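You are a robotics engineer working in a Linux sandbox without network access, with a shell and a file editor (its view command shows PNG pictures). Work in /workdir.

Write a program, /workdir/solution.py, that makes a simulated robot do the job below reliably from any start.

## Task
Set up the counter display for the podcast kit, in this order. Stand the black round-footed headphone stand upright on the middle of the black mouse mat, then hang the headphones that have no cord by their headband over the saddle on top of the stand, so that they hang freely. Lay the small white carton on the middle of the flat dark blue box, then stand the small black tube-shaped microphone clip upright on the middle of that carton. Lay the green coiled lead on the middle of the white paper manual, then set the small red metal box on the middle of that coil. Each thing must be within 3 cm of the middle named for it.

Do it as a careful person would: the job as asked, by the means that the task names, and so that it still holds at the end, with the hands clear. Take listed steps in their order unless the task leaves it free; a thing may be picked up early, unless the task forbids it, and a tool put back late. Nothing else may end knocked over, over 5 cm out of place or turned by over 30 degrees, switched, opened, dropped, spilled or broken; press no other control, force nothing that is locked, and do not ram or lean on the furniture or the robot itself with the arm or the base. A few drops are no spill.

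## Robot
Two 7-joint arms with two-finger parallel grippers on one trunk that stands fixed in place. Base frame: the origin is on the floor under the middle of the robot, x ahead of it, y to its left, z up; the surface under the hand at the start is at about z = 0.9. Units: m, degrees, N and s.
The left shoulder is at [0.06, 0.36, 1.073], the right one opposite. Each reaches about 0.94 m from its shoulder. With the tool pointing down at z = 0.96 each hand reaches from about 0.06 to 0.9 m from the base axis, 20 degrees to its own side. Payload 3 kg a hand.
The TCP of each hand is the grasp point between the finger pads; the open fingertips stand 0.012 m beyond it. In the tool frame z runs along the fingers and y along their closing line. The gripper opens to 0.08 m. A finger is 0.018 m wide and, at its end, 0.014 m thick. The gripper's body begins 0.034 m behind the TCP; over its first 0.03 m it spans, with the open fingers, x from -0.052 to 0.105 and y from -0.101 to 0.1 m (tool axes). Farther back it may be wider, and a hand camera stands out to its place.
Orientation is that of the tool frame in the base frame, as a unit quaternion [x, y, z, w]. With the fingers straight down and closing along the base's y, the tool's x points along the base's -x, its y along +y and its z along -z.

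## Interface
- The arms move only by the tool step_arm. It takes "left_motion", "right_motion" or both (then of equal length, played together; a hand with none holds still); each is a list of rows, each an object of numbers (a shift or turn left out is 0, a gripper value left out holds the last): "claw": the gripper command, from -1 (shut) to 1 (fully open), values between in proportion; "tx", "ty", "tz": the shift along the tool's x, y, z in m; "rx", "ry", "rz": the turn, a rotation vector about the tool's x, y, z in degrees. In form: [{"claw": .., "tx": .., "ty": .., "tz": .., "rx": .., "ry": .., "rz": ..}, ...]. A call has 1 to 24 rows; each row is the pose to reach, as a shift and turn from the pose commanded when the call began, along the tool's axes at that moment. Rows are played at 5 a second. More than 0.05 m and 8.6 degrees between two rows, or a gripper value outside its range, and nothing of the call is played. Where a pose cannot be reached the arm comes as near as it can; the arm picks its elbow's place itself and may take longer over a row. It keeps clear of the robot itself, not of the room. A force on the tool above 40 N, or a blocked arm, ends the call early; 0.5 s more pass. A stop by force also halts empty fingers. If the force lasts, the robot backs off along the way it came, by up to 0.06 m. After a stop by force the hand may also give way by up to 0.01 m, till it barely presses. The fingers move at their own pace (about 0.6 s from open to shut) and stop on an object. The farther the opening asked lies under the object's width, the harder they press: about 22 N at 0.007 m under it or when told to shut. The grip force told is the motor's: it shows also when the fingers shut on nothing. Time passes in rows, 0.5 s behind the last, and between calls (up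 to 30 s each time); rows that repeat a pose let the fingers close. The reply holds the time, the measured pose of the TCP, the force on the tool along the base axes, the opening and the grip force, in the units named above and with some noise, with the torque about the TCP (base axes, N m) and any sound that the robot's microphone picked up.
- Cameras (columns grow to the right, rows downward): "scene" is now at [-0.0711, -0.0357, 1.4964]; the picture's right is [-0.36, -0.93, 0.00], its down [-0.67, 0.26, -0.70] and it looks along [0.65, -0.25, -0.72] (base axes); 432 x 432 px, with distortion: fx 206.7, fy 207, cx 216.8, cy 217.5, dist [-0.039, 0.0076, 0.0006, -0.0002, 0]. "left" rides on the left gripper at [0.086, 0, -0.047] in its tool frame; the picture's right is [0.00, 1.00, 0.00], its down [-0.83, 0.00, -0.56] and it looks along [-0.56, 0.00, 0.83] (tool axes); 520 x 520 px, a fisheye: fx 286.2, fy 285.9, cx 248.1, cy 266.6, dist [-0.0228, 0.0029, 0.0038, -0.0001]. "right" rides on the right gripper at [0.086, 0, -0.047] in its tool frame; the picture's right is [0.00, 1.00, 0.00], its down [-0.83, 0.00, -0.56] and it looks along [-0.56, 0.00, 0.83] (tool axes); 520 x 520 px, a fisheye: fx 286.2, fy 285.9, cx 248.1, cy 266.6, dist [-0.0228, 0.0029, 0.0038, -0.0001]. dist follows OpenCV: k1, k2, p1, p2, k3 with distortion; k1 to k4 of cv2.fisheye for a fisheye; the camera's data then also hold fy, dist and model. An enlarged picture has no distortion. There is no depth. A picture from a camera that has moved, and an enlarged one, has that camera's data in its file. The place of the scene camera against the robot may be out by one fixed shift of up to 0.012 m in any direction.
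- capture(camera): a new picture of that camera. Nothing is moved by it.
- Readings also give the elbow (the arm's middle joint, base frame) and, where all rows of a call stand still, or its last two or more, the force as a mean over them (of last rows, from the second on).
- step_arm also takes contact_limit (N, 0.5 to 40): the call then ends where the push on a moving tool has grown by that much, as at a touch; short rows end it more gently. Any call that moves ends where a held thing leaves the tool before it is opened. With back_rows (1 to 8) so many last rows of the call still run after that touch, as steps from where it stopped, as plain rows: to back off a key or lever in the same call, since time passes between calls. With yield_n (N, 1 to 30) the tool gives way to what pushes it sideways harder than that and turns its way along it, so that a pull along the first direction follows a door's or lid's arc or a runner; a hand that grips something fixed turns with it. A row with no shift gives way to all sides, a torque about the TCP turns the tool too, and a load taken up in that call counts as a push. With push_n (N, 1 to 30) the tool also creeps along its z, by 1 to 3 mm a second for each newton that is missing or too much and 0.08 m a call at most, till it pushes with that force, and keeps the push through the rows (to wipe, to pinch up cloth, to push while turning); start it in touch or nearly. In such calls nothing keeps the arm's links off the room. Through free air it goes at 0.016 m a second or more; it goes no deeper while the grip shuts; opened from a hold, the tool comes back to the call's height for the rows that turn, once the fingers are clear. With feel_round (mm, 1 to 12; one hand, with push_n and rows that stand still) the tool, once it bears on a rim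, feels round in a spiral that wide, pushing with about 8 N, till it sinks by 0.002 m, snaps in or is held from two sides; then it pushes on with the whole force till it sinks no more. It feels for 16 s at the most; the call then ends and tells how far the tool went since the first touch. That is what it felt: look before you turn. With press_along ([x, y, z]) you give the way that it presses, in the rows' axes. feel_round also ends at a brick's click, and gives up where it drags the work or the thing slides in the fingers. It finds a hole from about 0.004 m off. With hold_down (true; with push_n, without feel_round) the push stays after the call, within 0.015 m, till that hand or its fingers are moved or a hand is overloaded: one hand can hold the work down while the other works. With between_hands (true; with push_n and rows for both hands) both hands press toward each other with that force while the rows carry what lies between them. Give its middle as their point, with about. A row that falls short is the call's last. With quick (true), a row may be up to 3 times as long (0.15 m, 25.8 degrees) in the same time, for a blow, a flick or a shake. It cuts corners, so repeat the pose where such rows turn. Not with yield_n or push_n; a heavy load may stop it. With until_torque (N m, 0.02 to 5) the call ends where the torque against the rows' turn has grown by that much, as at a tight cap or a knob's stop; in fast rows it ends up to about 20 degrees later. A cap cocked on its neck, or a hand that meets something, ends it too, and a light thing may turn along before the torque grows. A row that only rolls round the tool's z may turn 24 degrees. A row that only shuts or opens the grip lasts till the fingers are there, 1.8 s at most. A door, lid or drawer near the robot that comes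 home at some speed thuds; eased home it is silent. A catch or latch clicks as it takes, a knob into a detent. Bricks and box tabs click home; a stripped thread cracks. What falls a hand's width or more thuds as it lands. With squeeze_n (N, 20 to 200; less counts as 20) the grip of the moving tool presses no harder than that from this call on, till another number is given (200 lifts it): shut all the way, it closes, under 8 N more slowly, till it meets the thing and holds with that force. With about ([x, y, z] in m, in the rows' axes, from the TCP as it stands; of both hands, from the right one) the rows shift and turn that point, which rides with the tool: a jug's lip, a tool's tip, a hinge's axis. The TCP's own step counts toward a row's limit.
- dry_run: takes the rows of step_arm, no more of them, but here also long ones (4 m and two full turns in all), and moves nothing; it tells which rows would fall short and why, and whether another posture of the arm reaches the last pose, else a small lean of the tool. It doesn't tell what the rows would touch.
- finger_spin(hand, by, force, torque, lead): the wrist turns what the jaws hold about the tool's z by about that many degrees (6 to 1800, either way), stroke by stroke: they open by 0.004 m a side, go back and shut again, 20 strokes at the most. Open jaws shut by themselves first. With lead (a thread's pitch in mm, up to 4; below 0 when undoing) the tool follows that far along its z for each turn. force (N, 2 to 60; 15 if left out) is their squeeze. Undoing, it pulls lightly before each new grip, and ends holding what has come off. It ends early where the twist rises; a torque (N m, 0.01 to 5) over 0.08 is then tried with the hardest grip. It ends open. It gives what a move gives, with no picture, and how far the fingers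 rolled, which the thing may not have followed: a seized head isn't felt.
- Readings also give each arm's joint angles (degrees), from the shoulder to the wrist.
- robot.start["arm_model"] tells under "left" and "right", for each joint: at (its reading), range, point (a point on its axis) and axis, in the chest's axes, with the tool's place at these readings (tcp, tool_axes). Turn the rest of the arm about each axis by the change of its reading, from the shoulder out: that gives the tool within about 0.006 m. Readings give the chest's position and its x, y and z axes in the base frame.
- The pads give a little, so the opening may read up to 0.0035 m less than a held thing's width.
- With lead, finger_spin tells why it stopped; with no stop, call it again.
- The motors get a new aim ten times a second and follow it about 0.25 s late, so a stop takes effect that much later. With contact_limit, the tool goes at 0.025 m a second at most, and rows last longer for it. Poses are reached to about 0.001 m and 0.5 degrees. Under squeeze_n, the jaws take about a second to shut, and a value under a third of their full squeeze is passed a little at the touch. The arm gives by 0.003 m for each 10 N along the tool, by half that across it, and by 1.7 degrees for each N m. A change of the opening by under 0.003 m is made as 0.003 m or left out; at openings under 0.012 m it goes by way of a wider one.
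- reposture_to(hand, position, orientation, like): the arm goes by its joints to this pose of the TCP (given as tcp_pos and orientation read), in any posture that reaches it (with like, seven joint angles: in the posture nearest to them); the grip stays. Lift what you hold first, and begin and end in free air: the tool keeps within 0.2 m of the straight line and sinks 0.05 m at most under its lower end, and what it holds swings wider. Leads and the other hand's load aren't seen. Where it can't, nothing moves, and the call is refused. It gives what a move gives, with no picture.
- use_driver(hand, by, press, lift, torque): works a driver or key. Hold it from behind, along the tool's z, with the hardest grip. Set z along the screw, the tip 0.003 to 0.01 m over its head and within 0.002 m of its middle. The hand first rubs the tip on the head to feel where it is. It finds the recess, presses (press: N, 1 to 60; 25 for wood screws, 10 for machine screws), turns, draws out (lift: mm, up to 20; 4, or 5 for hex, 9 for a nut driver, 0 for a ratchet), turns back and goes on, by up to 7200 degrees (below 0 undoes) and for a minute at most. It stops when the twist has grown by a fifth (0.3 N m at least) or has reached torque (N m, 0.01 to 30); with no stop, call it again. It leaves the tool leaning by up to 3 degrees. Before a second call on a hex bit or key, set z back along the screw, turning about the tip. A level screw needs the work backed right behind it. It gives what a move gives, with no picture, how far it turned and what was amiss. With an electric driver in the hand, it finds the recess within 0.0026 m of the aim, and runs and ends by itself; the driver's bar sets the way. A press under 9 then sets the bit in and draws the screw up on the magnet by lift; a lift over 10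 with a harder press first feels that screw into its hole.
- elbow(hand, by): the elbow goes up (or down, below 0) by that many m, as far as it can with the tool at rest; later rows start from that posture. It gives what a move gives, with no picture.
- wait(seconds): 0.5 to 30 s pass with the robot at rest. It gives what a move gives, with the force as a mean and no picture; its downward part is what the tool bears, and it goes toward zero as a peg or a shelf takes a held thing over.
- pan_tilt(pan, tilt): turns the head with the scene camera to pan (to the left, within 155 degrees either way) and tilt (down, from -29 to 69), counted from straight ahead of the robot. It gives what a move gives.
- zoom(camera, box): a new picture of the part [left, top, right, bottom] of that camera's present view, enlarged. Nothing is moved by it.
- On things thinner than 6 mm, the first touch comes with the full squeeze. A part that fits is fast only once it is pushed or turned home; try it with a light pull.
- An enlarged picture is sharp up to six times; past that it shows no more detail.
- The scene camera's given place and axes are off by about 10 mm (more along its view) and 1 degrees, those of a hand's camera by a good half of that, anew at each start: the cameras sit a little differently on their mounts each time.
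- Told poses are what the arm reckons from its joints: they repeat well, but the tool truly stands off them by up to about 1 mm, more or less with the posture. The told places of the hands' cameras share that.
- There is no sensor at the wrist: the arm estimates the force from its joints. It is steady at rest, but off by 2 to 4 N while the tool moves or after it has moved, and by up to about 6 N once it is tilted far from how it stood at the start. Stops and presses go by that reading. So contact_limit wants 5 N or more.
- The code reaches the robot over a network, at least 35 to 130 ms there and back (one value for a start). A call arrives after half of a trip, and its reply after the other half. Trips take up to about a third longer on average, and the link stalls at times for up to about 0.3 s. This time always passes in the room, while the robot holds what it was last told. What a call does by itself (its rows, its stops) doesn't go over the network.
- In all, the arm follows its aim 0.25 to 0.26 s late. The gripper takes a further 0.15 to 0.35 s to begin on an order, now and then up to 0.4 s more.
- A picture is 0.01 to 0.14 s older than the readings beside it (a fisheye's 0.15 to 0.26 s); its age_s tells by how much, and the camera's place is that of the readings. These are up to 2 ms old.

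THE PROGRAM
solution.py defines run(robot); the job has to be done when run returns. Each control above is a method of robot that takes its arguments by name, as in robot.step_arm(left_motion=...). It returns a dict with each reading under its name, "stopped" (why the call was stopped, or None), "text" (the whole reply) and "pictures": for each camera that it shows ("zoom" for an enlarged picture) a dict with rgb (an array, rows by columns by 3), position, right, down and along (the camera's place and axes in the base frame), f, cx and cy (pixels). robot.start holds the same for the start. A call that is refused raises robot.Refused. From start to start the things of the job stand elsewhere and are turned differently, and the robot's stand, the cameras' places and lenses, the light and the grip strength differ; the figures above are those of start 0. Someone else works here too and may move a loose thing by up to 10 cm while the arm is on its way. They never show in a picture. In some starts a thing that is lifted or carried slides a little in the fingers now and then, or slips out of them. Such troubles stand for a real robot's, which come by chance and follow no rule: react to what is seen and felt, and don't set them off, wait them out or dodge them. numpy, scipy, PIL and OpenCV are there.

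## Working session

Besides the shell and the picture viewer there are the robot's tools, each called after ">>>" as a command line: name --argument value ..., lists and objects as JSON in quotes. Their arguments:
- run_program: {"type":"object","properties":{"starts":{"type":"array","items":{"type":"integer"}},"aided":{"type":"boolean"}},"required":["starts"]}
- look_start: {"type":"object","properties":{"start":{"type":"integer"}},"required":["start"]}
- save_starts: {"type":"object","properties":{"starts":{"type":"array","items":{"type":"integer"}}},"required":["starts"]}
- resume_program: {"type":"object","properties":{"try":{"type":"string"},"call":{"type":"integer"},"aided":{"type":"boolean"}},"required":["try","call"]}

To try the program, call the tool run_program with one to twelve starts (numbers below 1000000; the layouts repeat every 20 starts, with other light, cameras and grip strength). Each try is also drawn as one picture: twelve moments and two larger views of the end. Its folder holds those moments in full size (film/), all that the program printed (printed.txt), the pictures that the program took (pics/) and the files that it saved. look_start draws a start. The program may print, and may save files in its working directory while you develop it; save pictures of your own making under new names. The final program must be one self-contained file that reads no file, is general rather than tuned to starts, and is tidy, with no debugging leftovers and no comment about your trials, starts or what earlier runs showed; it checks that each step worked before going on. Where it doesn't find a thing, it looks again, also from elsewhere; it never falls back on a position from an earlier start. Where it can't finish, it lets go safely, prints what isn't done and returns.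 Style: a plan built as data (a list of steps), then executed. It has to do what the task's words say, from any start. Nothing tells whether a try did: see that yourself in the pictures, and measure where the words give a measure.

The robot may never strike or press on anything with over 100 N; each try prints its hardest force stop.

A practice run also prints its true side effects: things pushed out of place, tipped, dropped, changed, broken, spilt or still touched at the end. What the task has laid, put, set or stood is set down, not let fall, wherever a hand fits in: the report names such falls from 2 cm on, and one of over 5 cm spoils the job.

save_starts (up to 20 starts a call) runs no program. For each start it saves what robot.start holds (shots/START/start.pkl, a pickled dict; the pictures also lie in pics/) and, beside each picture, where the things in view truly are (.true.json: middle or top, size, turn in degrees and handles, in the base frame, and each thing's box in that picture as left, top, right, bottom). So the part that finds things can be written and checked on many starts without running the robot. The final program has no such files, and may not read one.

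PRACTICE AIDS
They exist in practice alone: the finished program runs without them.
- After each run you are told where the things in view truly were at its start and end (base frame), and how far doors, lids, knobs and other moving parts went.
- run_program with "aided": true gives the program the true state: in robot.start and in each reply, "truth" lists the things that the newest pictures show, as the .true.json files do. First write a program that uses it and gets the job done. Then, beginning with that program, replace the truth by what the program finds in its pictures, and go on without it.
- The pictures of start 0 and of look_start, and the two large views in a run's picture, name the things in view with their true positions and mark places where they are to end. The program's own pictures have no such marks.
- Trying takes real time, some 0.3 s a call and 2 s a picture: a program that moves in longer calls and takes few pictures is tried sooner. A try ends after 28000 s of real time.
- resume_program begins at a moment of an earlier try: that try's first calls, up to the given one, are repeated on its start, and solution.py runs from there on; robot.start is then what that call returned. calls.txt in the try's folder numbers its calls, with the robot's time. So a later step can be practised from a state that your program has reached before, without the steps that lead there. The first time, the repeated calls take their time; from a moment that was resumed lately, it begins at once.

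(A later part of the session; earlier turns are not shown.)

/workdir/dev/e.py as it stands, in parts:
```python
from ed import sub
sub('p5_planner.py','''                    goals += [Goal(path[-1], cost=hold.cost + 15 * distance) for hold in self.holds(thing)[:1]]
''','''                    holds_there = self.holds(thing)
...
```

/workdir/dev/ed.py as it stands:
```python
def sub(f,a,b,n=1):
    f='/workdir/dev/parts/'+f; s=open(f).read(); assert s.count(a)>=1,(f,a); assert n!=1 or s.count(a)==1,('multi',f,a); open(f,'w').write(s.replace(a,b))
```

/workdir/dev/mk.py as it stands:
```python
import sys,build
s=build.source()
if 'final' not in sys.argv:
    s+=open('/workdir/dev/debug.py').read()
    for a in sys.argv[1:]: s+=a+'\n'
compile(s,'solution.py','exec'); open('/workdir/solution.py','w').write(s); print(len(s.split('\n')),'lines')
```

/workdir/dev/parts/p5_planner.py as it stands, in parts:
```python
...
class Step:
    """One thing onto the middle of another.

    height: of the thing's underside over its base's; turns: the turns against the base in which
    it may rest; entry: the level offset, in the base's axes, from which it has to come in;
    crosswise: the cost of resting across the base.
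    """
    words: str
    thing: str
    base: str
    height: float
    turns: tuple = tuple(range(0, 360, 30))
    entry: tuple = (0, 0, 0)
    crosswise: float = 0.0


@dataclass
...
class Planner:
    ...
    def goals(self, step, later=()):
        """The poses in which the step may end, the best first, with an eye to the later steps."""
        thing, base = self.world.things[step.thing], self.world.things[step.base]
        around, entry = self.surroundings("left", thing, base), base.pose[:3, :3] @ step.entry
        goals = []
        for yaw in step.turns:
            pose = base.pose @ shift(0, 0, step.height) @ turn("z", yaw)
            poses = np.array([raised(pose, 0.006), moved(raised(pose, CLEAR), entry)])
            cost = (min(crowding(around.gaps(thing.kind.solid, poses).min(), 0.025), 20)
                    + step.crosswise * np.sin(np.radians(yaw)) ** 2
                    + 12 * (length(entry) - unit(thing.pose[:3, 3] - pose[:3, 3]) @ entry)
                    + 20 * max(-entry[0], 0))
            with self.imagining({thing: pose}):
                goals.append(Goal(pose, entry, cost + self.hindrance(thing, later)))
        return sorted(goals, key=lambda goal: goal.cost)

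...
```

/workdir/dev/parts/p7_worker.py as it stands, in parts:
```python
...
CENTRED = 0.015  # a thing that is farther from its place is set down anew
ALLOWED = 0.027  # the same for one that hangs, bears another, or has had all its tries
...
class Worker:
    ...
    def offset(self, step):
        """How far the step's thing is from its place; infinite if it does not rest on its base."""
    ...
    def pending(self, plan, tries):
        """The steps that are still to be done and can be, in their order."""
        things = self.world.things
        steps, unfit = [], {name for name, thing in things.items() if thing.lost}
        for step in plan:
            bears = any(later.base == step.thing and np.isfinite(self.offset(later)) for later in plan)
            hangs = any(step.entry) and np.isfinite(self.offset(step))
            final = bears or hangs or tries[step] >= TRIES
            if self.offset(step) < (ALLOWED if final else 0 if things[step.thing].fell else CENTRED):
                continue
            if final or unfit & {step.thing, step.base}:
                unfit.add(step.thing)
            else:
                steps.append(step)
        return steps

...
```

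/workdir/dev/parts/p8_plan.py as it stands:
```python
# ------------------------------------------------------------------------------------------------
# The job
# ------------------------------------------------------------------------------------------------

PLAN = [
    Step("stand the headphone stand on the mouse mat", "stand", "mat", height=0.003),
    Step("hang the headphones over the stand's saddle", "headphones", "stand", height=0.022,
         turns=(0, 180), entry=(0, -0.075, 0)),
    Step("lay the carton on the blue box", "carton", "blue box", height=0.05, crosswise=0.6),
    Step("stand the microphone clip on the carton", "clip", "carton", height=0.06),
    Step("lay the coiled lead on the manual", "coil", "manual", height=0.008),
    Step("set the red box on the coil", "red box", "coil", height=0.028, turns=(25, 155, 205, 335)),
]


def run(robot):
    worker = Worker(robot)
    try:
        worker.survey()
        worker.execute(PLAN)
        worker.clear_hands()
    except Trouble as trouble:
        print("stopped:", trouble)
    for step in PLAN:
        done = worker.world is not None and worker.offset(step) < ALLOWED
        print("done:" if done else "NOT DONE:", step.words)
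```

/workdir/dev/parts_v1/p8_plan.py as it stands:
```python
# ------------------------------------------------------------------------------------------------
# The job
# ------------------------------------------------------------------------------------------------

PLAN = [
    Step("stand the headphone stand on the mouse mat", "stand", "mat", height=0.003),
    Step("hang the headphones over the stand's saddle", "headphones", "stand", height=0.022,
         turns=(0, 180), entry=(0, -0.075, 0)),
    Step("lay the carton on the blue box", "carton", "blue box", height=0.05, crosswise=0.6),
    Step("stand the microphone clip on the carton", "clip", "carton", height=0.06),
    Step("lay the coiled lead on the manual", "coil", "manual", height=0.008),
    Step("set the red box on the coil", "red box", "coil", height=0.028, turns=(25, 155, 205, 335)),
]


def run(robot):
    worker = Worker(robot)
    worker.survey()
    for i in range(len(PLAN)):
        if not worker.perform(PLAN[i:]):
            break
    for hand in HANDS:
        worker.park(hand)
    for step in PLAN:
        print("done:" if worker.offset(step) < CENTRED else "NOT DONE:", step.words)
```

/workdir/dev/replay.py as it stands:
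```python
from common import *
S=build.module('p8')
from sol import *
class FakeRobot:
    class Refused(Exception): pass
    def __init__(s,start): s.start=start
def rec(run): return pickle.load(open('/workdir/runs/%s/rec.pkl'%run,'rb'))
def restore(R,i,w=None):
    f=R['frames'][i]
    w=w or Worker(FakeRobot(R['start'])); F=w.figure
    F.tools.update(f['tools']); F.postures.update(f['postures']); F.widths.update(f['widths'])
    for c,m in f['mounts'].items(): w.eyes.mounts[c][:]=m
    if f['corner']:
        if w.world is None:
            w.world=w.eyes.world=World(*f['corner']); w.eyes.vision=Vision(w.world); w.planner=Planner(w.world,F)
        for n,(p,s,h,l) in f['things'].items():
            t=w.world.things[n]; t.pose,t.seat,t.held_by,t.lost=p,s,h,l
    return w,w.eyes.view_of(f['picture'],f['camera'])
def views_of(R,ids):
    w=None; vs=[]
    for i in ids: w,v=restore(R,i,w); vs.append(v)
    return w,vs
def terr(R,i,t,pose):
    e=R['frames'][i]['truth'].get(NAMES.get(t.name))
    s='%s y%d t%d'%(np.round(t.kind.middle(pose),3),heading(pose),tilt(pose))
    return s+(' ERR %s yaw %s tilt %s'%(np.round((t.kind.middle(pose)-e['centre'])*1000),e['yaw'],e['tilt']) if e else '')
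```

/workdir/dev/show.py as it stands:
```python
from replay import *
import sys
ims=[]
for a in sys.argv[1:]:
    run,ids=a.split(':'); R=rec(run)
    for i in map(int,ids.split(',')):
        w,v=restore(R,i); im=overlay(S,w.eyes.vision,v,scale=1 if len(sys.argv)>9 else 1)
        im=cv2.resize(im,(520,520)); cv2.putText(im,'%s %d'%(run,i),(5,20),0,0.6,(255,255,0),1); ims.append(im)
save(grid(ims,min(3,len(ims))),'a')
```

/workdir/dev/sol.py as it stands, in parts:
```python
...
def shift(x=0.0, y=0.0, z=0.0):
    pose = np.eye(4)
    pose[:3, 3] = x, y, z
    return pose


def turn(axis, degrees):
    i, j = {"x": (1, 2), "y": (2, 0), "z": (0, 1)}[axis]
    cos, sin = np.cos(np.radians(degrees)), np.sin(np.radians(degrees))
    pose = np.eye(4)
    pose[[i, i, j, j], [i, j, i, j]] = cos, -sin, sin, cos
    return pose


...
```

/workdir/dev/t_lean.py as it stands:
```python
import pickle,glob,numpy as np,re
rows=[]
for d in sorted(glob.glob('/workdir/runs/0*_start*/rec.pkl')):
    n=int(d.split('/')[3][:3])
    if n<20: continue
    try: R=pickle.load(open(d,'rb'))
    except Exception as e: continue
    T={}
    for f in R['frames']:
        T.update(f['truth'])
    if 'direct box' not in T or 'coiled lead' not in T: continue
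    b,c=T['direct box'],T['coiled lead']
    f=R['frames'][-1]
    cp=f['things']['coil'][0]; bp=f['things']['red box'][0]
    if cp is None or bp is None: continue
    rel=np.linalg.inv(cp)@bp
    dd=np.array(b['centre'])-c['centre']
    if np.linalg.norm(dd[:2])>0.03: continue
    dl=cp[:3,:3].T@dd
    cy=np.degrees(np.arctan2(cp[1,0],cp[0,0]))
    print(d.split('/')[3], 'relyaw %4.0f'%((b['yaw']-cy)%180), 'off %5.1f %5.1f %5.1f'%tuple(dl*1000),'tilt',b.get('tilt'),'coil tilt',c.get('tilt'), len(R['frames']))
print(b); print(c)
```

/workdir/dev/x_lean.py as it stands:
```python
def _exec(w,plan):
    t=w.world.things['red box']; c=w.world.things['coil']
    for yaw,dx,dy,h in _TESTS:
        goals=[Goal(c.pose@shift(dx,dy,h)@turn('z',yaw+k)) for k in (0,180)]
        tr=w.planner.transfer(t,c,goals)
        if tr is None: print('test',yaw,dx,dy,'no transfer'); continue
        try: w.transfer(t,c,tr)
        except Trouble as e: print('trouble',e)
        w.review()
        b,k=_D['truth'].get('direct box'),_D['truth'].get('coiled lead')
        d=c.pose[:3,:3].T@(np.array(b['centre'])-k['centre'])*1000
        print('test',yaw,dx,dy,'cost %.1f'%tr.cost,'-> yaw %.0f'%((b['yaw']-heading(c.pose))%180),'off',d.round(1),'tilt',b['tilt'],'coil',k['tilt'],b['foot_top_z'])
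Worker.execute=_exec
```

>>> resume_program --try "029_start78" --call 111 --aided true

```text
start 78: the program ran to its end; ended at 502 s after 222 calls; force stops 0; side effects: none; picture: runs/031_start78/film.png
truly, at the start (base frame, m): headphone stand middle [0.55, 0.05, 1.011], turned -87.0 degrees; mouse mat middle [0.412, -0.146, 0.901], turned 178.0 degrees; spare headphones middle [0.343, -0.363, 1.004], turned -38.0 degrees; headphone stand saddle top [0.55, 0.05, 1.121], turned -87.0 degrees; microphone carton middle [0.796, -0.087, 0.93], turned 0.0 degrees; adapter box middle [0.656, -0.224, 0.925], turned -14.0 degrees; microphone clip middle [0.466, 0.237, 0.935], turned 48.0 degrees; coiled lead middle [0.75, -0.499, 0.915], turned 69.0 degrees; manual middle [0.476, -0.65, 0.907], turned -172.0 degrees; direct box middle [0.598, -0.461, 0.912], turned 5.0 degrees; rear case latch middle [0.171, -0.726, 1.174], turned to -0.0 degrees (shut 0.0, open 80.0)
truly, at the end (base frame, m): headphone stand middle [0.413, -0.148, 1.014], turned -1.0 degrees; mouse mat middle [0.412, -0.146, 0.901], turned 178.0 degrees; spare headphones middle [0.412, -0.15, 1.032], turned -1.0 degrees; headphone stand saddle top [0.413, -0.148, 1.124], turned -1.0 degrees; microphone carton middle [0.657, -0.228, 0.98], turned 18.0 degrees; adapter box middle [0.656, -0.224, 0.925], turned -14.0 degrees; microphone clip middle [0.655, -0.228, 1.045], turned 57.0 degrees; coiled lead middle [0.475, -0.662, 0.926], turned 67.0 degrees; manual middle [0.475, -0.658, 0.907], turned -172.0 degrees; direct box middle [0.49, -0.671, 0.95], turned -24.0 degrees; rear case latch middle [0.171, -0.726, 1.174], turned to -0.0 degrees (shut 0.0, open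 80.0)
truly, parts that move: rear case latch turns from 0 (shut) to 80 (open) degrees: -0 at the start, -0 to -0 on the way, -0 at the end; channel four level knob turns from 0 (shut) to 270 (open) degrees: 110 at the start, 110 to 110 on the way, 110 at the end; channel four bass knob turns from 0 (shut) to 270 (open) degrees: 70 at the start, 70 to 70 on the way, 70 at the end; channel four treble knob turns from 0 (shut) to 270 (open) degrees: 135 at the start, 135 to 135 on the way, 135 at the end; channel three level knob turns from 0 (shut) to 270 (open) degrees: 160 at the start, 160 to 160 on the way, 160 at the end; channel three bass knob turns from 0 (shut) to 270 (open) degrees: 110 at the start, 110 to 110 on the way, 110 at the end; channel four input slides from 0 (shut) to 0 (open) mm: -0 at the start, -0 to -0 on the way, -0 at the end; case lid turns from 0 (shut) to 88 (open) degrees: 0 at the start, 0 to 0 on the way, 0 at the end
test 90 0 0 cost 1.4 -> yaw 90 off [-0.7 -1.3 21.1] tilt 2 coil 2 [0.933, 0.961]
test 90 0 -0.006 cost 4.1 -> yaw 90 off [-1.4 -7.1 23.2] tilt 5 coil 2 [0.933, 0.965]
test 75 0 -0.004 cost 3.6 -> yaw 77 off [-0.  -5.3 23.1] tilt 6 coil 2 [0.933, 0.964]
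test 105 0 -0.004 cost 3.9 -> yaw 109 off [-3.5 -4.8 21.2] tilt 2 coil 2 [0.933, 0.96]
test 60 0 -0.004 cost 4.9 -> yaw 60 off [-1.6 -4.  23.1] tilt 4 coil 2 [0.934, 0.964]
test 90 0.005 0 cost 3.8 -> yaw 91 off [ 2.  -2.3 23. ] tilt 8 coil 2 [0.933, 0.965]
test 33 0 0 cost 4.4 -> yaw 35 off [ 0.3 -0.9 22. ] tilt 9 coil 2 [0.929, 0.968]
test 0 0 0 cost 2.6 -> yaw 1 off [ 0.8  0.4 23. ] tilt 9 coil 2 [0.93, 0.967]
test 25 0 0.012 cost 2.5 -> yaw 26 off [-0.6 13.  26.8] tilt 2 coil 2 [0.939, 0.967]
test 25 0 -0.012 cost 2.3 -> yaw 26 off [  0.3 -12.   27.2] tilt 2 coil 2 [0.939, 0.967]
test 90 0 0.02 cost 2.6 -> yaw 90 off [-0.9 19.4 24.7] tilt 7 coil 2 [0.934, 0.968]
test 90 0 -0.02 cost 2.7 -> yaw 90 off [ -1.3 -16.9  24.4] tilt 5 coil 2 [0.934, 0.966]
```

```bash
cd /workdir/dev; python mk.py "_RESUME=('029_start78',45)" "_TESTS=[(y,dx,s*dy,.029) for dy,dx in ((.012,0),(.009,0),(.015,0),(.012,.003),(.012,-.003),(.018,0)) for y in (25,155) for s in (1,-1)]" "$(cat x_lean.py)"
```

```text
2292 lines
```

>>> resume_program --try "029_start78" --call 111 --aided true

```text
start 78: the program ran to its end; ended at 797 s after 438 calls; force stops 0; side effects: none; picture: runs/032_start78/film.png
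truly, at the start (base frame, m): headphone stand middle [0.55, 0.05, 1.011], turned -87.0 degrees; mouse mat middle [0.412, -0.146, 0.901], turned 178.0 degrees; spare headphones middle [0.343, -0.363, 1.004], turned -38.0 degrees; headphone stand saddle top [0.55, 0.05, 1.121], turned -87.0 degrees; microphone carton middle [0.796, -0.087, 0.93], turned 0.0 degrees; adapter box middle [0.656, -0.224, 0.925], turned -14.0 degrees; microphone clip middle [0.466, 0.237, 0.935], turned 48.0 degrees; coiled lead middle [0.75, -0.499, 0.915], turned 69.0 degrees; manual middle [0.476, -0.65, 0.907], turned -172.0 degrees; direct box middle [0.598, -0.461, 0.912], turned 5.0 degrees; rear case latch middle [0.171, -0.726, 1.174], turned to -0.0 degrees (shut 0.0, open 80.0)
truly, at the end (base frame, m): headphone stand middle [0.413, -0.148, 1.014], turned -1.0 degrees; mouse mat middle [0.412, -0.146, 0.901], turned 178.0 degrees; spare headphones middle [0.412, -0.15, 1.032], turned -1.0 degrees; headphone stand saddle top [0.413, -0.148, 1.124], turned -1.0 degrees; microphone carton middle [0.657, -0.228, 0.98], turned 18.0 degrees; adapter box middle [0.656, -0.224, 0.925], turned -14.0 degrees; microphone clip middle [0.655, -0.228, 1.045], turned 57.0 degrees; coiled lead middle [0.477, -0.667, 0.926], turned 66.0 degrees; manual middle [0.477, -0.658, 0.907], turned -172.0 degrees; direct box middle [0.494, -0.676, 0.952], turned 41.0 degrees; rear case latch middle [0.171, -0.726, 1.174], turned to -0.0 degrees (shut 0.0, open 80.0)
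truly, parts that move: rear case latch turns from 0 (shut) to 80 (open) degrees: -0 at the start, -0 to -0 on the way, -0 at the end; case lid turns from 0 (shut) to 88 (open) degrees: 0 at the start, 0 to 0 on the way, 0 at the end; front case latch turns from 0 (shut) to 80 (open) degrees: -0 at the start, -0 to -0 on the way, -0 at the end
test 25 0 0.012 cost 1.4 -> yaw 25 off [-0.2 10.8 26.8] tilt 2 coil 2 [0.94, 0.967]
test 25 0 -0.012 cost 2.3 -> yaw 26 off [  1.8 -13.4  27.2] tilt 2 coil 2 [0.939, 0.966]
test 155 0 0.012 cost 2.5 -> yaw 156 off [ 0.2  9.9 26.8] tilt 2 coil 2 [0.94, 0.967]
test 155 0 -0.012 cost 2.3 -> yaw 156 off [  1.1 -12.5  27.2] tilt 2 coil 2 [0.939, 0.966]
test 25 0 0.009 cost 2.4 -> yaw 26 off [ 0.9  8.1 26.8] tilt 3 coil 2 [0.94, 0.967]
test 25 0 -0.009 cost 2.3 -> yaw 27 off [ -0.1 -11.1  27.2] tilt 2 coil 2 [0.939, 0.967]
test 155 0 0.009 cost 2.6 -> yaw 157 off [-0.3  7.6 24.9] tilt 11 coil 2 [0.933, 0.969]
test 155 0 -0.009 cost 2.4 -> yaw 156 off [ 0.6 -8.4 27.2] tilt 3 coil 2 [0.939, 0.967]
test 25 0 0.015 cost 2.5 -> yaw 26 off [-1.9 11.3 24.9] tilt 10 coil 2 [0.933, 0.969]
test 25 0 -0.015 cost 2.4 -> yaw 25 off [ -1.3 -15.2  27.3] tilt 2 coil 2 [0.939, 0.966]
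test 155 0 0.015 cost 2.6 -> yaw 156 off [ 0.4 13.5 26.8] tilt 2 coil 2 [0.939, 0.967]
test 155 0 -0.015 cost 2.3 -> yaw 154 off [  0.7 -16.1  27.3] tilt 2 coil 2 [0.939, 0.967]
test 25 0.003 0.012 cost 2.5 -> yaw 24 off [ 2.7 11.1 26.7] tilt 2 coil 2 [0.94, 0.967]
test 25 0.003 -0.012 cost 2.3 -> yaw 25 off [  2.7 -13.   26.2] tilt 11 coil 2 [0.932, 0.971]
test 155 0.003 0.012 cost 2.6 -> yaw 154 off [ 2.1  7.6 24.8] tilt 11 coil 2 [0.932, 0.969]
test 155 0.003 -0.012 cost 2.4 -> yaw 155 off [  4.8 -11.   23. ] tilt 9 coil 2 [0.93, 0.969]
test 25 -0.003 0.012 cost 2.7 -> yaw 25 off [-1.7 13.6 26.8] tilt 2 coil 2 [0.939, 0.967]
test 25 -0.003 -0.012 cost 2.4 -> yaw 25 off [ -2.7 -14.7  26.4] tilt 2 coil 2 [0.939, 0.966]
test 155 -0.003 0.012 cost 2.6 -> yaw 155 off [-3.6 10.5 27. ] tilt 2 coil 2 [0.939, 0.967]
test 155 -0.003 -0.012 cost 2.3 -> yaw 156 off [ -1.9 -12.8  26.3] tilt 2 coil 2 [0.939, 0.966]
test 25 0 0.018 cost 2.5 -> yaw 24 off [ 0.2 17.6 26.7] tilt 2 coil 2 [0.939, 0.967]
test 25 0 -0.018 cost 2.2 -> yaw 25 off [ -0.5 -20.1  26.4] tilt 2 coil 2 [0.939, 0.966]
test 155 0 0.018 cost 2.6 -> yaw 156 off [-2.  16.7 26.8] tilt 2 coil 2 [0.939, 0.967]
test 155 0 -0.018 cost 2.3 -> yaw 155 off [ -0.3 -18.7  26.4] tilt 2 coil 2 [0.938, 0.966]
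```

```bash
cd /workdir/dev; python - <<'E'
from ed import sub
sub('p5_planner.py','''    crosswise: the cost of resting across the base.
    """''','''    crosswise: the cost of resting across the base; aside: how far from the very middle, either
    way along the base's y axis, it finds a level seat.
    """''')
sub('p5_planner.py','''    crosswise: float = 0.0
''','''    crosswise: float = 0.0
    aside: float = 0.0
''')
sub('p5_planner.py','''        for yaw in step.turns:
            pose = base.pose @ shift(0, 0, step.height) @ turn("z", yaw)
''','''        for yaw, aside in itertools.product(step.turns, sorted({-step.aside, step.aside})):
            pose = base.pose @ shift(0, aside, step.height) @ turn("z", yaw)
''')
sub('p7_worker.py','''            if self.offset(step) < (ALLOWED if final else 0 if things[step.thing].fell else CENTRED):
''','''            centred = 0 if things[step.thing].fell else CENTRED + step.aside / 2
            if self.offset(step) < (ALLOWED if final else centred):
''')
sub('p8_plan.py','''height=0.028, turns=(25, 155, 205, 335)),''','''height=0.029, turns=(25, 155, 205, 335),
         aside=0.014),''')
E
python mk.py; cat ../runs/030_start1004/printed.txt
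```

```text
2281 lines
hang the headphones over the stand's saddle: no clear way for the headphones
done: stand the headphone stand on the mouse mat
done: hang the headphones over the stand's saddle
done: lay the carton on the blue box
done: stand the microphone clip on the carton
done: lay the coiled lead on the manual
done: set the red box on the coil
```

>>> run_program --starts '[1004,80,81,82]' --aided true

```text
start 1004: the program ran to its end; ended at 319 s after 173 calls; force stops 0; side effects: none; picture: runs/033_start1004/film.png
truly, at the start (base frame, m): headphone stand middle [0.277, 0.201, 1.011], turned 102.0 degrees; mouse mat middle [0.271, -0.013, 0.901], turned -70.0 degrees; spare headphones middle [0.42, -0.318, 1.004], turned -162.0 degrees; headphone stand saddle top [0.277, 0.201, 1.121], turned 102.0 degrees; microphone carton middle [0.58, 0.188, 0.93], turned 0.0 degrees; adapter box middle [0.578, -0.121, 0.925], turned -77.0 degrees; microphone clip middle [0.466, 0.308, 0.935], turned 39.0 degrees; coiled lead middle [0.566, -0.618, 0.915], turned 5.0 degrees; manual middle [0.271, -0.546, 0.909], turned -123.0 degrees; direct box middle [0.582, -0.386, 0.912], turned 107.0 degrees
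truly, at the end (base frame, m): headphone stand middle [0.271, -0.014, 1.014], turned 51.0 degrees; mouse mat middle [0.271, -0.013, 0.901], turned -70.0 degrees; spare headphones middle [0.266, -0.011, 1.032], turned -131.0 degrees; headphone stand saddle top [0.271, -0.014, 1.124], turned 51.0 degrees; microphone carton middle [0.58, -0.121, 0.98], turned -77.0 degrees; adapter box middle [0.578, -0.121, 0.925], turned -77.0 degrees; microphone clip middle [0.581, -0.121, 1.045], turned 39.0 degrees; coiled lead middle [0.268, -0.548, 0.928], turned -3.0 degrees; manual middle [0.27, -0.546, 0.909], turned -123.0 degrees; direct box middle [0.267, -0.56, 0.955], turned 152.0 degrees
truly, parts that move: rear case latch turns from 0 (shut) to 80 (open) degrees: -0 at the start, -0 to -0 on the way, -0 at the end; channel four level knob turns from 0 (shut) to 270 (open) degrees: 110 at the start, 110 to 110 on the way, 110 at the end; channel four bass knob turns from 0 (shut) to 270 (open) degrees: 70 at the start, 70 to 70 on the way, 70 at the end; channel three level knob turns from 0 (shut) to 270 (open) degrees: 160 at the start, 160 to 160 on the way, 160 at the end; channel four treble knob turns from 0 (shut) to 270 (open) degrees: 135 at the start, 135 to 135 on the way, 135 at the end; channel three bass knob turns from 0 (shut) to 270 (open) degrees: 110 at the start, 110 to 110 on the way, 110 at the end; channel two level knob turns from 0 (shut) to 270 (open) degrees: 135 at the start, 135 to 135 on the way, 135 at the end; channel three treble knob turns from 0 (shut) to 270 (open) degrees: 70 at the start, 70 to 70 on the way, 70 at the end
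stand the headphone stand on the mouse mat: stand not where it was
hang the headphones over the stand's saddle: stand not where it was
lay the coiled lead on the manual: coil slipped in the fingers

start 80: the program ran to its end; ended at 207 s after 121 calls; force stops 0; side effects: none; picture: runs/033_start80/film.png
truly, at the start (base frame, m): headphone stand middle [0.524, 0.048, 1.011], turned 173.0 degrees; mouse mat middle [0.362, -0.203, 0.901], turned -48.0 degrees; spare headphones middle [0.371, -0.469, 1.004], turned 99.0 degrees; headphone stand saddle top [0.524, 0.048, 1.121], turned 173.0 degrees; microphone carton middle [0.631, -0.161, 0.93], turned 0.0 degrees; adapter box middle [0.745, -0.424, 0.925], turned 168.0 degrees; microphone clip middle [0.349, 0.101, 0.935], turned 75.0 degrees; coiled lead middle [0.74, -0.658, 0.915], turned 140.0 degrees; manual middle [0.447, -0.734, 0.907], turned 78.0 degrees; direct box middle [0.594, -0.572, 0.912], turned 80.0 degrees
truly, at the end (base frame, m): headphone stand middle [0.363, -0.202, 1.014], turned 43.0 degrees; mouse mat middle [0.362, -0.203, 0.901], turned -48.0 degrees; spare headphones middle [0.364, -0.204, 1.032], turned 42.0 degrees; headphone stand saddle top [0.363, -0.203, 1.124], turned 43.0 degrees; microphone carton middle [0.745, -0.425, 0.98], turned -11.0 degrees; adapter box middle [0.745, -0.424, 0.925], turned 168.0 degrees; microphone clip middle [0.745, -0.426, 1.045], turned 67.0 degrees; coiled lead middle [0.447, -0.735, 0.927], turned 138.0 degrees; manual middle [0.448, -0.734, 0.907], turned 77.0 degrees; direct box middle [0.459, -0.724, 0.953], turned 114.0 degrees; boom forearm middle [0.149, 0.595, 1.275], turned to -0.0 degrees (shut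 -40.0, open 60.0)
truly, parts that move: rear case latch turns from 0 (shut) to 80 (open) degrees: -0 at the start, -0 to -0 on the way, -0 at the end; boom forearm turns from -40 (shut) to 60 (open) degrees: -0 at the start, -0 to -0 on the way, -0 at the end; channel four level knob turns from 0 (shut) to 270 (open) degrees: 110 at the start, 110 to 110 on the way, 110 at the end; channel four bass knob turns from 0 (shut) to 270 (open) degrees: 70 at the start, 70 to 70 on the way, 70 at the end; channel four treble knob turns from 0 (shut) to 270 (open) degrees: 135 at the start, 135 to 135 on the way, 135 at the end; channel three level knob turns from 0 (shut) to 270 (open) degrees: 160 at the start, 160 to 160 on the way, 160 at the end; channel three bass knob turns from 0 (shut) to 270 (open) degrees: 110 at the start, 110 to 110 on the way, 110 at the end; channel three treble knob turns from 0 (shut) to 270 (open) degrees: 70 at the start, 70 to 70 on the way, 70 at the end

start 81: the program ran to its end; ended at 232 s after 142 calls; force stops 0; side effects: none; picture: runs/033_start81/film.png
truly, at the start (base frame, m): headphone stand middle [0.549, 0.234, 1.011], turned 21.0 degrees; mouse mat middle [0.37, 0.029, 0.901], turned -178.0 degrees; spare headphones middle [0.532, -0.262, 1.004], turned -11.0 degrees; headphone stand saddle top [0.549, 0.234, 1.121], turned 21.0 degrees; microphone carton middle [0.765, 0.362, 0.93], turned 0.0 degrees; adapter box middle [0.697, -0.029, 0.925], turned 83.0 degrees; microphone clip middle [0.372, 0.51, 0.935], turned -75.0 degrees; coiled lead middle [0.782, -0.433, 0.915], turned -57.0 degrees; manual middle [0.484, -0.585, 0.907], turned -71.0 degrees; direct box middle [0.798, -0.221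, 0.912], turned 156.0 degrees
truly, at the end (base frame, m): headphone stand middle [0.371, 0.03, 1.014], turned 33.0 degrees; mouse mat middle [0.37, 0.029, 0.901], turned -178.0 degrees; spare headphones middle [0.371, 0.029, 1.032], turned 33.0 degrees; headphone stand saddle top [0.371, 0.03, 1.124], turned 33.0 degrees; microphone carton middle [0.698, -0.03, 0.98], turned 83.0 degrees; adapter box middle [0.697, -0.029, 0.925], turned 83.0 degrees; microphone clip middle [0.699, -0.028, 1.045], turned -63.0 degrees; coiled lead middle [0.486, -0.588, 0.926], turned -72.0 degrees; manual middle [0.485, -0.585, 0.907], turned -71.0 degrees; direct box middle [0.501, -0.583, 0.953], turned 133.0 degrees; rear case latch middle [0.171, -0.726, 1.174], turned to -0.0 degrees (shut 0.0, open 80.0)
truly, parts that move: rear case latch turns from 0 (shut) to 80 (open) degrees: -0 at the start, -0 to -0 on the way, -0 at the end; channel four level knob turns from 0 (shut) to 270 (open) degrees: 110 at the start, 110 to 110 on the way, 110 at the end; channel four bass knob turns from 0 (shut) to 270 (open) degrees: 70 at the start, 70 to 70 on the way, 70 at the end; channel four treble knob turns from 0 (shut) to 270 (open) degrees: 135 at the start, 135 to 135 on the way, 135 at the end; channel three level knob turns from 0 (shut) to 270 (open) degrees: 160 at the start, 160 to 160 on the way, 160 at the end; channel four input slides from 0 (shut) to 0 (open) mm: -0 at the start, -0 to -0 on the way, -0 at the end; channel three bass knob turns from 0 (shut) to 270 (open) degrees: 110 at the start, 110 to 110 on the way, 110 at the end; channel three input slides from 0 (shut) to 0 (open) mm: -0 at the start, -0 to -0 on the way, -0 at the end
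set the red box on the coil: red box slipped in the fingers

start 82: the program ran to its end; ended at 210 s after 121 calls; force stops 0; side effects: none; picture: runs/033_start82/film.png
truly, at the start (base frame, m): headphone stand middle [0.29, 0.165, 1.011], turned 40.0 degrees; mouse mat middle [0.397, -0.042, 0.901], turned -163.0 degrees; spare headphones middle [0.38, -0.398, 1.004], turned -122.0 degrees; headphone stand saddle top [0.29, 0.165, 1.121], turned 40.0 degrees; microphone carton middle [0.599, 0.101, 0.93], turned 0.0 degrees; adapter box middle [0.641, -0.262, 0.925], turned -128.0 degrees; microphone clip middle [0.435, 0.23, 0.935], turned -74.0 degrees; coiled lead middle [0.68, -0.707, 0.915], turned -136.0 degrees; manual middle [0.361, -0.728, 0.907], turned 159.0 degrees; direct box middle [0.741, -0.428, 0.912], turned -168.0 degrees
truly, at the end (base frame, m): headphone stand middle [0.396, -0.042, 1.014], turned 18.0 degrees; mouse mat middle [0.397, -0.042, 0.901], turned -162.0 degrees; spare headphones middle [0.396, -0.043, 1.032], turned -163.0 degrees; headphone stand saddle top [0.397, -0.042, 1.124], turned 18.0 degrees; microphone carton middle [0.642, -0.262, 0.98], turned 52.0 degrees; adapter box middle [0.641, -0.262, 0.925], turned -128.0 degrees; microphone clip middle [0.641, -0.263, 1.045], turned -62.0 degrees; coiled lead middle [0.359, -0.729, 0.926], turned -142.0 degrees; manual middle [0.361, -0.729, 0.907], turned 159.0 degrees; direct box middle [0.365, -0.739, 0.953], turned -167.0 degrees
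truly, parts that move: rear case latch turns from 0 (shut) to 80 (open) degrees: -0 at the start, -0 to -0 on the way, -0 at the end; channel four level knob turns from 0 (shut) to 270 (open) degrees: 110 at the start, 110 to 110 on the way, 110 at the end; channel three level knob turns from 0 (shut) to 270 (open) degrees: 160 at the start, 160 to 160 on the way, 160 at the end; channel four bass knob turns from 0 (shut) to 270 (open) degrees: 70 at the start, 70 to 70 on the way, 70 at the end; channel two level knob turns from 0 (shut) to 270 (open) degrees: 135 at the start, 135 to 135 on the way, 135 at the end; channel three bass knob turns from 0 (shut) to 270 (open) degrees: 110 at the start, 110 to 110 on the way, 110 at the end; channel four treble knob turns from 0 (shut) to 270 (open) degrees: 135 at the start, 135 to 135 on the way, 135 at the end; channel four input slides from 0 (shut) to 0 (open) mm: -0 at the start, -0 to -0 on the way, -0 at the end
```

```bash
cd /workdir/dev; python t_lean.py | grep 033_; sed -n 1,110p ../runs/033_start1004/log.txt | cut -c1-190 | grep -v "step_arm\|reposture"
```

```text
033_start1004 relyaw  154 off  -0.6 -12.0  27.0 tilt 0 coil tilt 0 72
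033_start80 relyaw  155 off  -0.6 -16.1  26.1 tilt 3 coil tilt 3 48
033_start81 relyaw   25 off  -0.9  14.9  27.5 tilt 2 coil tilt 2 58
033_start82 relyaw  156 off   0.1  10.9  27.3 tilt 2 coil tilt 2 48
[  2.4 #2] capture right frame 0
[  5.0 #4] capture right frame 1
[  7.3 #6] capture left frame 2
[ 11.3 #8] capture left frame 3
[ 11.3 #9] capture scene frame 4
[ 11.3 #9] corner 0.1720000000000001 -0.979000000000017 21.0s {'left': [-3.2, 2.3, -2.3, 0.0, 0.3, 0.0], 'right': [2.8, 1.2, 5.8, 0.2, 0.9, -0.0], 'scene': [2.0, 17.3, 0.8, 1.0, -1.9, 1.2]}
[ 11.3 #9]    blue box q 0.98 n 1134 at [ 0.578 -0.12   0.924] y103 t0 ERR 0 1 -1 a0 (tilt 0)
[ 11.3 #9]    red box q 0.94 n 293 at [ 0.581 -0.385  0.911] y106 t0 ERR -1 1 -1 a-1 (tilt 0)
[ 11.3 #9]    coil q 0.88 n 1959 at [ 0.566 -0.618  0.914] y8 t0 ERR 0 0 -1 a3 (tilt 0)
[ 11.3 #9]    manual q 0.86 n 689 at [ 0.271 -0.546  0.911] y57 t0 ERR 0 0 2 a1 (tilt 0)
[ 11.3 #9]    carton q 0.99 n 744 at [0.579 0.189 0.93 ] y0 t0 ERR -1 1 0 a0 (tilt 0)
[ 11.3 #9]    mixer q 0.96 n 1010 at [0.518 0.513 0.926] y0 t0
[ 11.3 #9]    headphones q 0.96 n 1550 at [ 0.42  -0.318  1.003] y17 t0 ERR 0 0 -1 a0 (tilt 0)
[ 11.3 #9]    mat q 0.98 n 846 at [ 0.27  -0.012  0.901] y110 t0 ERR -1 1 0 a0 (tilt 0)
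[ 11.3 #9]    stand q 0.99 n 882 at [0.275 0.201 1.012] y102 t0 ERR -2 0 1 a0 (tilt 0)
[ 11.3 #9]    clip q 0.98 n 305 at [0.464 0.309 0.936] y16 t0 ERR -2 1 1 a0 (tilt 0)
[ 11.3 #9] CHOOSE stand -> mat left cost 0.0/0.6 lean 0 h 3 1.4s
[ 37.0 #11] capture left frame 5
[ 37.0 #11]   follow stand  q 0.95 n 93 moved 1 mm 0 at [0.275 0.201 1.011] y102 t0 ERR -2 0 0 a0 (tilt 0)
[ 38.5 #13] capture left frame 6
[ 38.5 #13]   follow stand LOST q 0.24 n 94 moved 0 mm 0 at [0.275 0.201 1.011] y102 t0 ERR -53 -8 0 a0 (tilt 0)
[ 40.2 #14] PRINT stand the headphone stand on the mouse mat: stand not where it was
[ 43.0 #16] capture left frame 7
[ 43.0 #17] capture right frame 8
[ 43.0 #18] capture scene frame 9
[ 43.0 #18]   seek stand 0.25 q 0.99 n 517 at [0.326 0.21  1.011] y102 t0 ERR -2 1 0 a1 (tilt 0) 1.1s
[ 43.0 #18]   LOCATE stand  q 0.99 v 3 at [0.326 0.21  1.011] y102 t0 ERR -2 1 0 a1 (tilt 0) 1.3s
[ 43.0 #18]   follow manual  q 0.89 n 309 moved 5 mm 1 at [ 0.27  -0.548  0.906] y57 t0 ERR -1 -2 -3 a1 (tilt 0)
[ 43.0 #18] REVIEWED inf inf inf inf inf inf 2.5s
[ 43.0 #18] CHOOSE stand -> mat left cost 0.0/0.5 lean 0 h 3 1.5s
[ 50.4 #20] capture left frame 10
[ 50.4 #20]   follow stand  q 0.93 n 87 moved 1 mm 1 at [0.327 0.209 1.011] y101 t0 ERR -1 0 0 a0 (tilt 0)
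[ 51.9 #22] capture left frame 11
[ 51.9 #22]   follow stand  q 0.87 n 124 moved 1 mm 0 at [0.327 0.209 1.011] y101 t0 ERR -1 0 0 a0 (tilt 0)
[ 55.6 #25] capture left frame 12
[ 55.6 #25]   follow stand  q 0.89 n 125 moved 0 mm 0 at [0.327 0.21  1.011] y101 t0 ERR -1 1 0 a0 (tilt 0)
[ 61.1 #28] capture left frame 13
[ 61.1 #28]   held stand q 0.74 n 38 moved 0 mm 0 at [ 0.27  -0.013  1.036] y50 t0 ERR 0 1 1 a0 (tilt 1)
[ 61.1 #28]   follow mat  q 0.95 n 126 moved 3 mm 0 at [ 0.271 -0.013  0.903] y110 t0 ERR 0 0 2 a0 (tilt 0)
[ 65.0 #30]   lowered True dz 0.2
[ 72.4 #34] capture left frame 14
[ 72.4 #35] capture right frame 15
[ 72.4 #36] capture scene frame 16
[ 72.4 #36] REVIEWED 1 inf inf inf inf inf 1.3s
[ 72.4 #36] CHOOSE headphones -> stand right cost 0.0/0.9 lean 0 h 2 1.7s
[ 79.1 #38] capture right frame 17
[ 79.1 #38]   follow headphones  q 0.97 n 152 moved 2 mm 0 at [ 0.418 -0.318  1.004] y17 t0 ERR -2 0 0 a0 (tilt 0)
[ 80.6 #40] capture right frame 18
[ 80.6 #40]   follow headphones  q 0.93 n 103 moved 0 mm 0 at [ 0.418 -0.319  1.004] y18 t0 ERR -2 -1 0 a0 (tilt 0)
[ 84.1 #43] capture right frame 19
[ 84.1 #43]   follow headphones  q 0.78 n 73 moved 2 mm 0 at [ 0.417 -0.32   1.005] y18 t0 ERR -3 -2 1 a0 (tilt 0)
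[ 92.0 #46] capture right frame 20
[ 92.0 #46]   held headphones q 0.84 n 33 moved 0 mm 0 at [ 0.327 -0.06   1.052] y51 t0 ERR -2 -3 0 a0 (tilt 1)
[ 92.0 #46]   follow stand LOST q 0.62 n 46 moved 0 mm 0 at [ 0.269 -0.013  1.014] y50 t0 ERR -2 1 0 a0 (tilt 0)
[ 92.0 #47] capture left frame 21
[ 92.0 #48] capture right frame 22
[ 92.0 #49] capture scene frame 23
[ 92.0 #49]   seek stand 0.25 q 0.62 n 119 at [ 0.35  -0.046  1.013] y-30 t0 ERR 79 -32 -1 a-81 (tilt 0) 1.6s
[ 92.0 #49]   seek stand 2.0 q 0.59 n 177 at [ 0.577 -0.629  1.011] y-33 t0 ERR 306 -615 -3 a-84 (tilt 0) 3.1s
[ 92.0 #49]   LOCATE stand LOST q 0.00 v 3 at [ 0.269 -0.013  1.014] y50 t0 ERR -2 1 0 a0 (tilt 0) 4.7s
[109.0 #53] PRINT hang the headphones over the stand's saddle: stand not where it was
[112.5 #55] capture left frame 24
[112.5 #56] capture right frame 25
[112.5 #57] capture scene frame 26
[112.5 #57]   seek headphones 0.25 q 0.96 n 637 at [ 0.365 -0.154  0.937] y-162 t99 ERR -2 1 -1 a0 (tilt 100) 0.9s
[112.5 #57]   LOCATE headphones  q 0.96 v 3 at [ 0.365 -0.154  0.937] y-162 t99 ERR -2 1 -1 a0 (tilt 100) 0.9s
[112.5 #57]   seek stand 0.25 q 0.93 n 294 at [ 0.268 -0.013  1.013] y51 t0 ERR -3 1 -1 a1 (tilt 0) 1.3s
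[112.5 #57]   LOCATE stand  q 0.93 v 3 at [ 0.268 -0.013  1.014] y51 t0 ERR -3 1 0 a0 (tilt 0) 1.3s
[112.5 #57] REVIEWED 1 inf inf inf inf inf 2.7s
[112.5 #57] CHOOSE headphones -> stand right cost 2.4/4.2 lean 24 h 10 9.8s
[129.8 #59] capture right frame 27
[129.8 #59]   follow headphones  q 0.96 n 138 moved 2 mm 1 at [ 0.366 -0.155  0.938] y-161 t99 ERR -1 0 0 a1 (tilt 100)
[131.3 #61] capture right frame 28
[131.3 #61]   follow headphones  q 0.92 n 125 moved 1 mm 0 at [ 0.366 -0.155  0.938] y-161 t99 ERR -1 0 0 a1 (tilt 100)
[134.8 #64] capture right frame 29
[134.8 #64]   follow headphones  q 0.84 n 62 moved 1 mm 0 at [ 0.365 -0.155  0.938] y-160 t99 ERR -2 0 0 a1 (tilt 100)
```

```bash
cd /workdir/dev; awk '/#44\]/,/#55\]/' ../runs/033_start1004/log.txt | cut -c1-200; python show.py 033_start1004:19,20,21,22,23,26
```

```text
[ 86.5 #44] step_arm r rows 2 [ 0.418 -0.319  1.105] w 0.0358 g 28.6 F [0.1, -2.2, 0.9] 
[ 92.0 #45] step_arm r rows 24 [ 0.328 -0.059  1.153] w 0.0358 g 29.7 F [2.1, -3.6, -2.9] 
[ 92.0 #46] capture right frame 20
[ 92.0 #46]   held headphones q 0.84 n 33 moved 0 mm 0 at [ 0.327 -0.06   1.052] y51 t0 ERR -2 -3 0 a0 (tilt 1)
[ 92.0 #46]   follow stand LOST q 0.62 n 46 moved 0 mm 0 at [ 0.269 -0.013  1.014] y50 t0 ERR -2 1 0 a0 (tilt 0)
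[ 92.0 #47] capture left frame 21
[ 92.0 #48] capture right frame 22
[ 92.0 #49] capture scene frame 23
[ 92.0 #49]   seek stand 0.25 q 0.62 n 119 at [ 0.35  -0.046  1.013] y-30 t0 ERR 79 -32 -1 a-81 (tilt 0) 1.6s
[ 92.0 #49]   seek stand 2.0 q 0.59 n 177 at [ 0.577 -0.629  1.011] y-33 t0 ERR 306 -615 -3 a-84 (tilt 0) 3.1s
[ 92.0 #49]   LOCATE stand LOST q 0.00 v 3 at [ 0.269 -0.013  1.014] y50 t0 ERR -2 1 0 a0 (tilt 0) 4.7s
[102.1 #50] step_arm r rows 22 [ 0.419 -0.319  1.149] w 0.0358 g 28.8 F [-0.7, -1.6, -0.9] 
[105.4 #51] step_arm r rows 15 guard [ 0.419 -0.319  1.105] w 0.0358 g 28.8 F [0.3, -0.8, -1.9] stopped in row 14 (right hand): the force on the tool changed by as much as was asked; the commanded pos
[106.8 #52] step_arm r rows 2 [ 0.419 -0.319  1.106] w 0.056 g 0.0 F [0.3, -0.8, 0.3] 
[109.0 #53] step_arm r rows 8 [ 0.418 -0.319  1.23 ] w 0.056 g 0.0 F [0.1, -2.0, -1.2] 
[109.0 #53] PRINT hang the headphones over the stand's saddle: stand not where it was
[112.5 #54] reposture_to r dq 1 [ 0.38 -0.5   1.42] w 0.056 g 0.1 F [1.9, -0.4, -0.5] 
[112.5 #55] capture left frame 24
```

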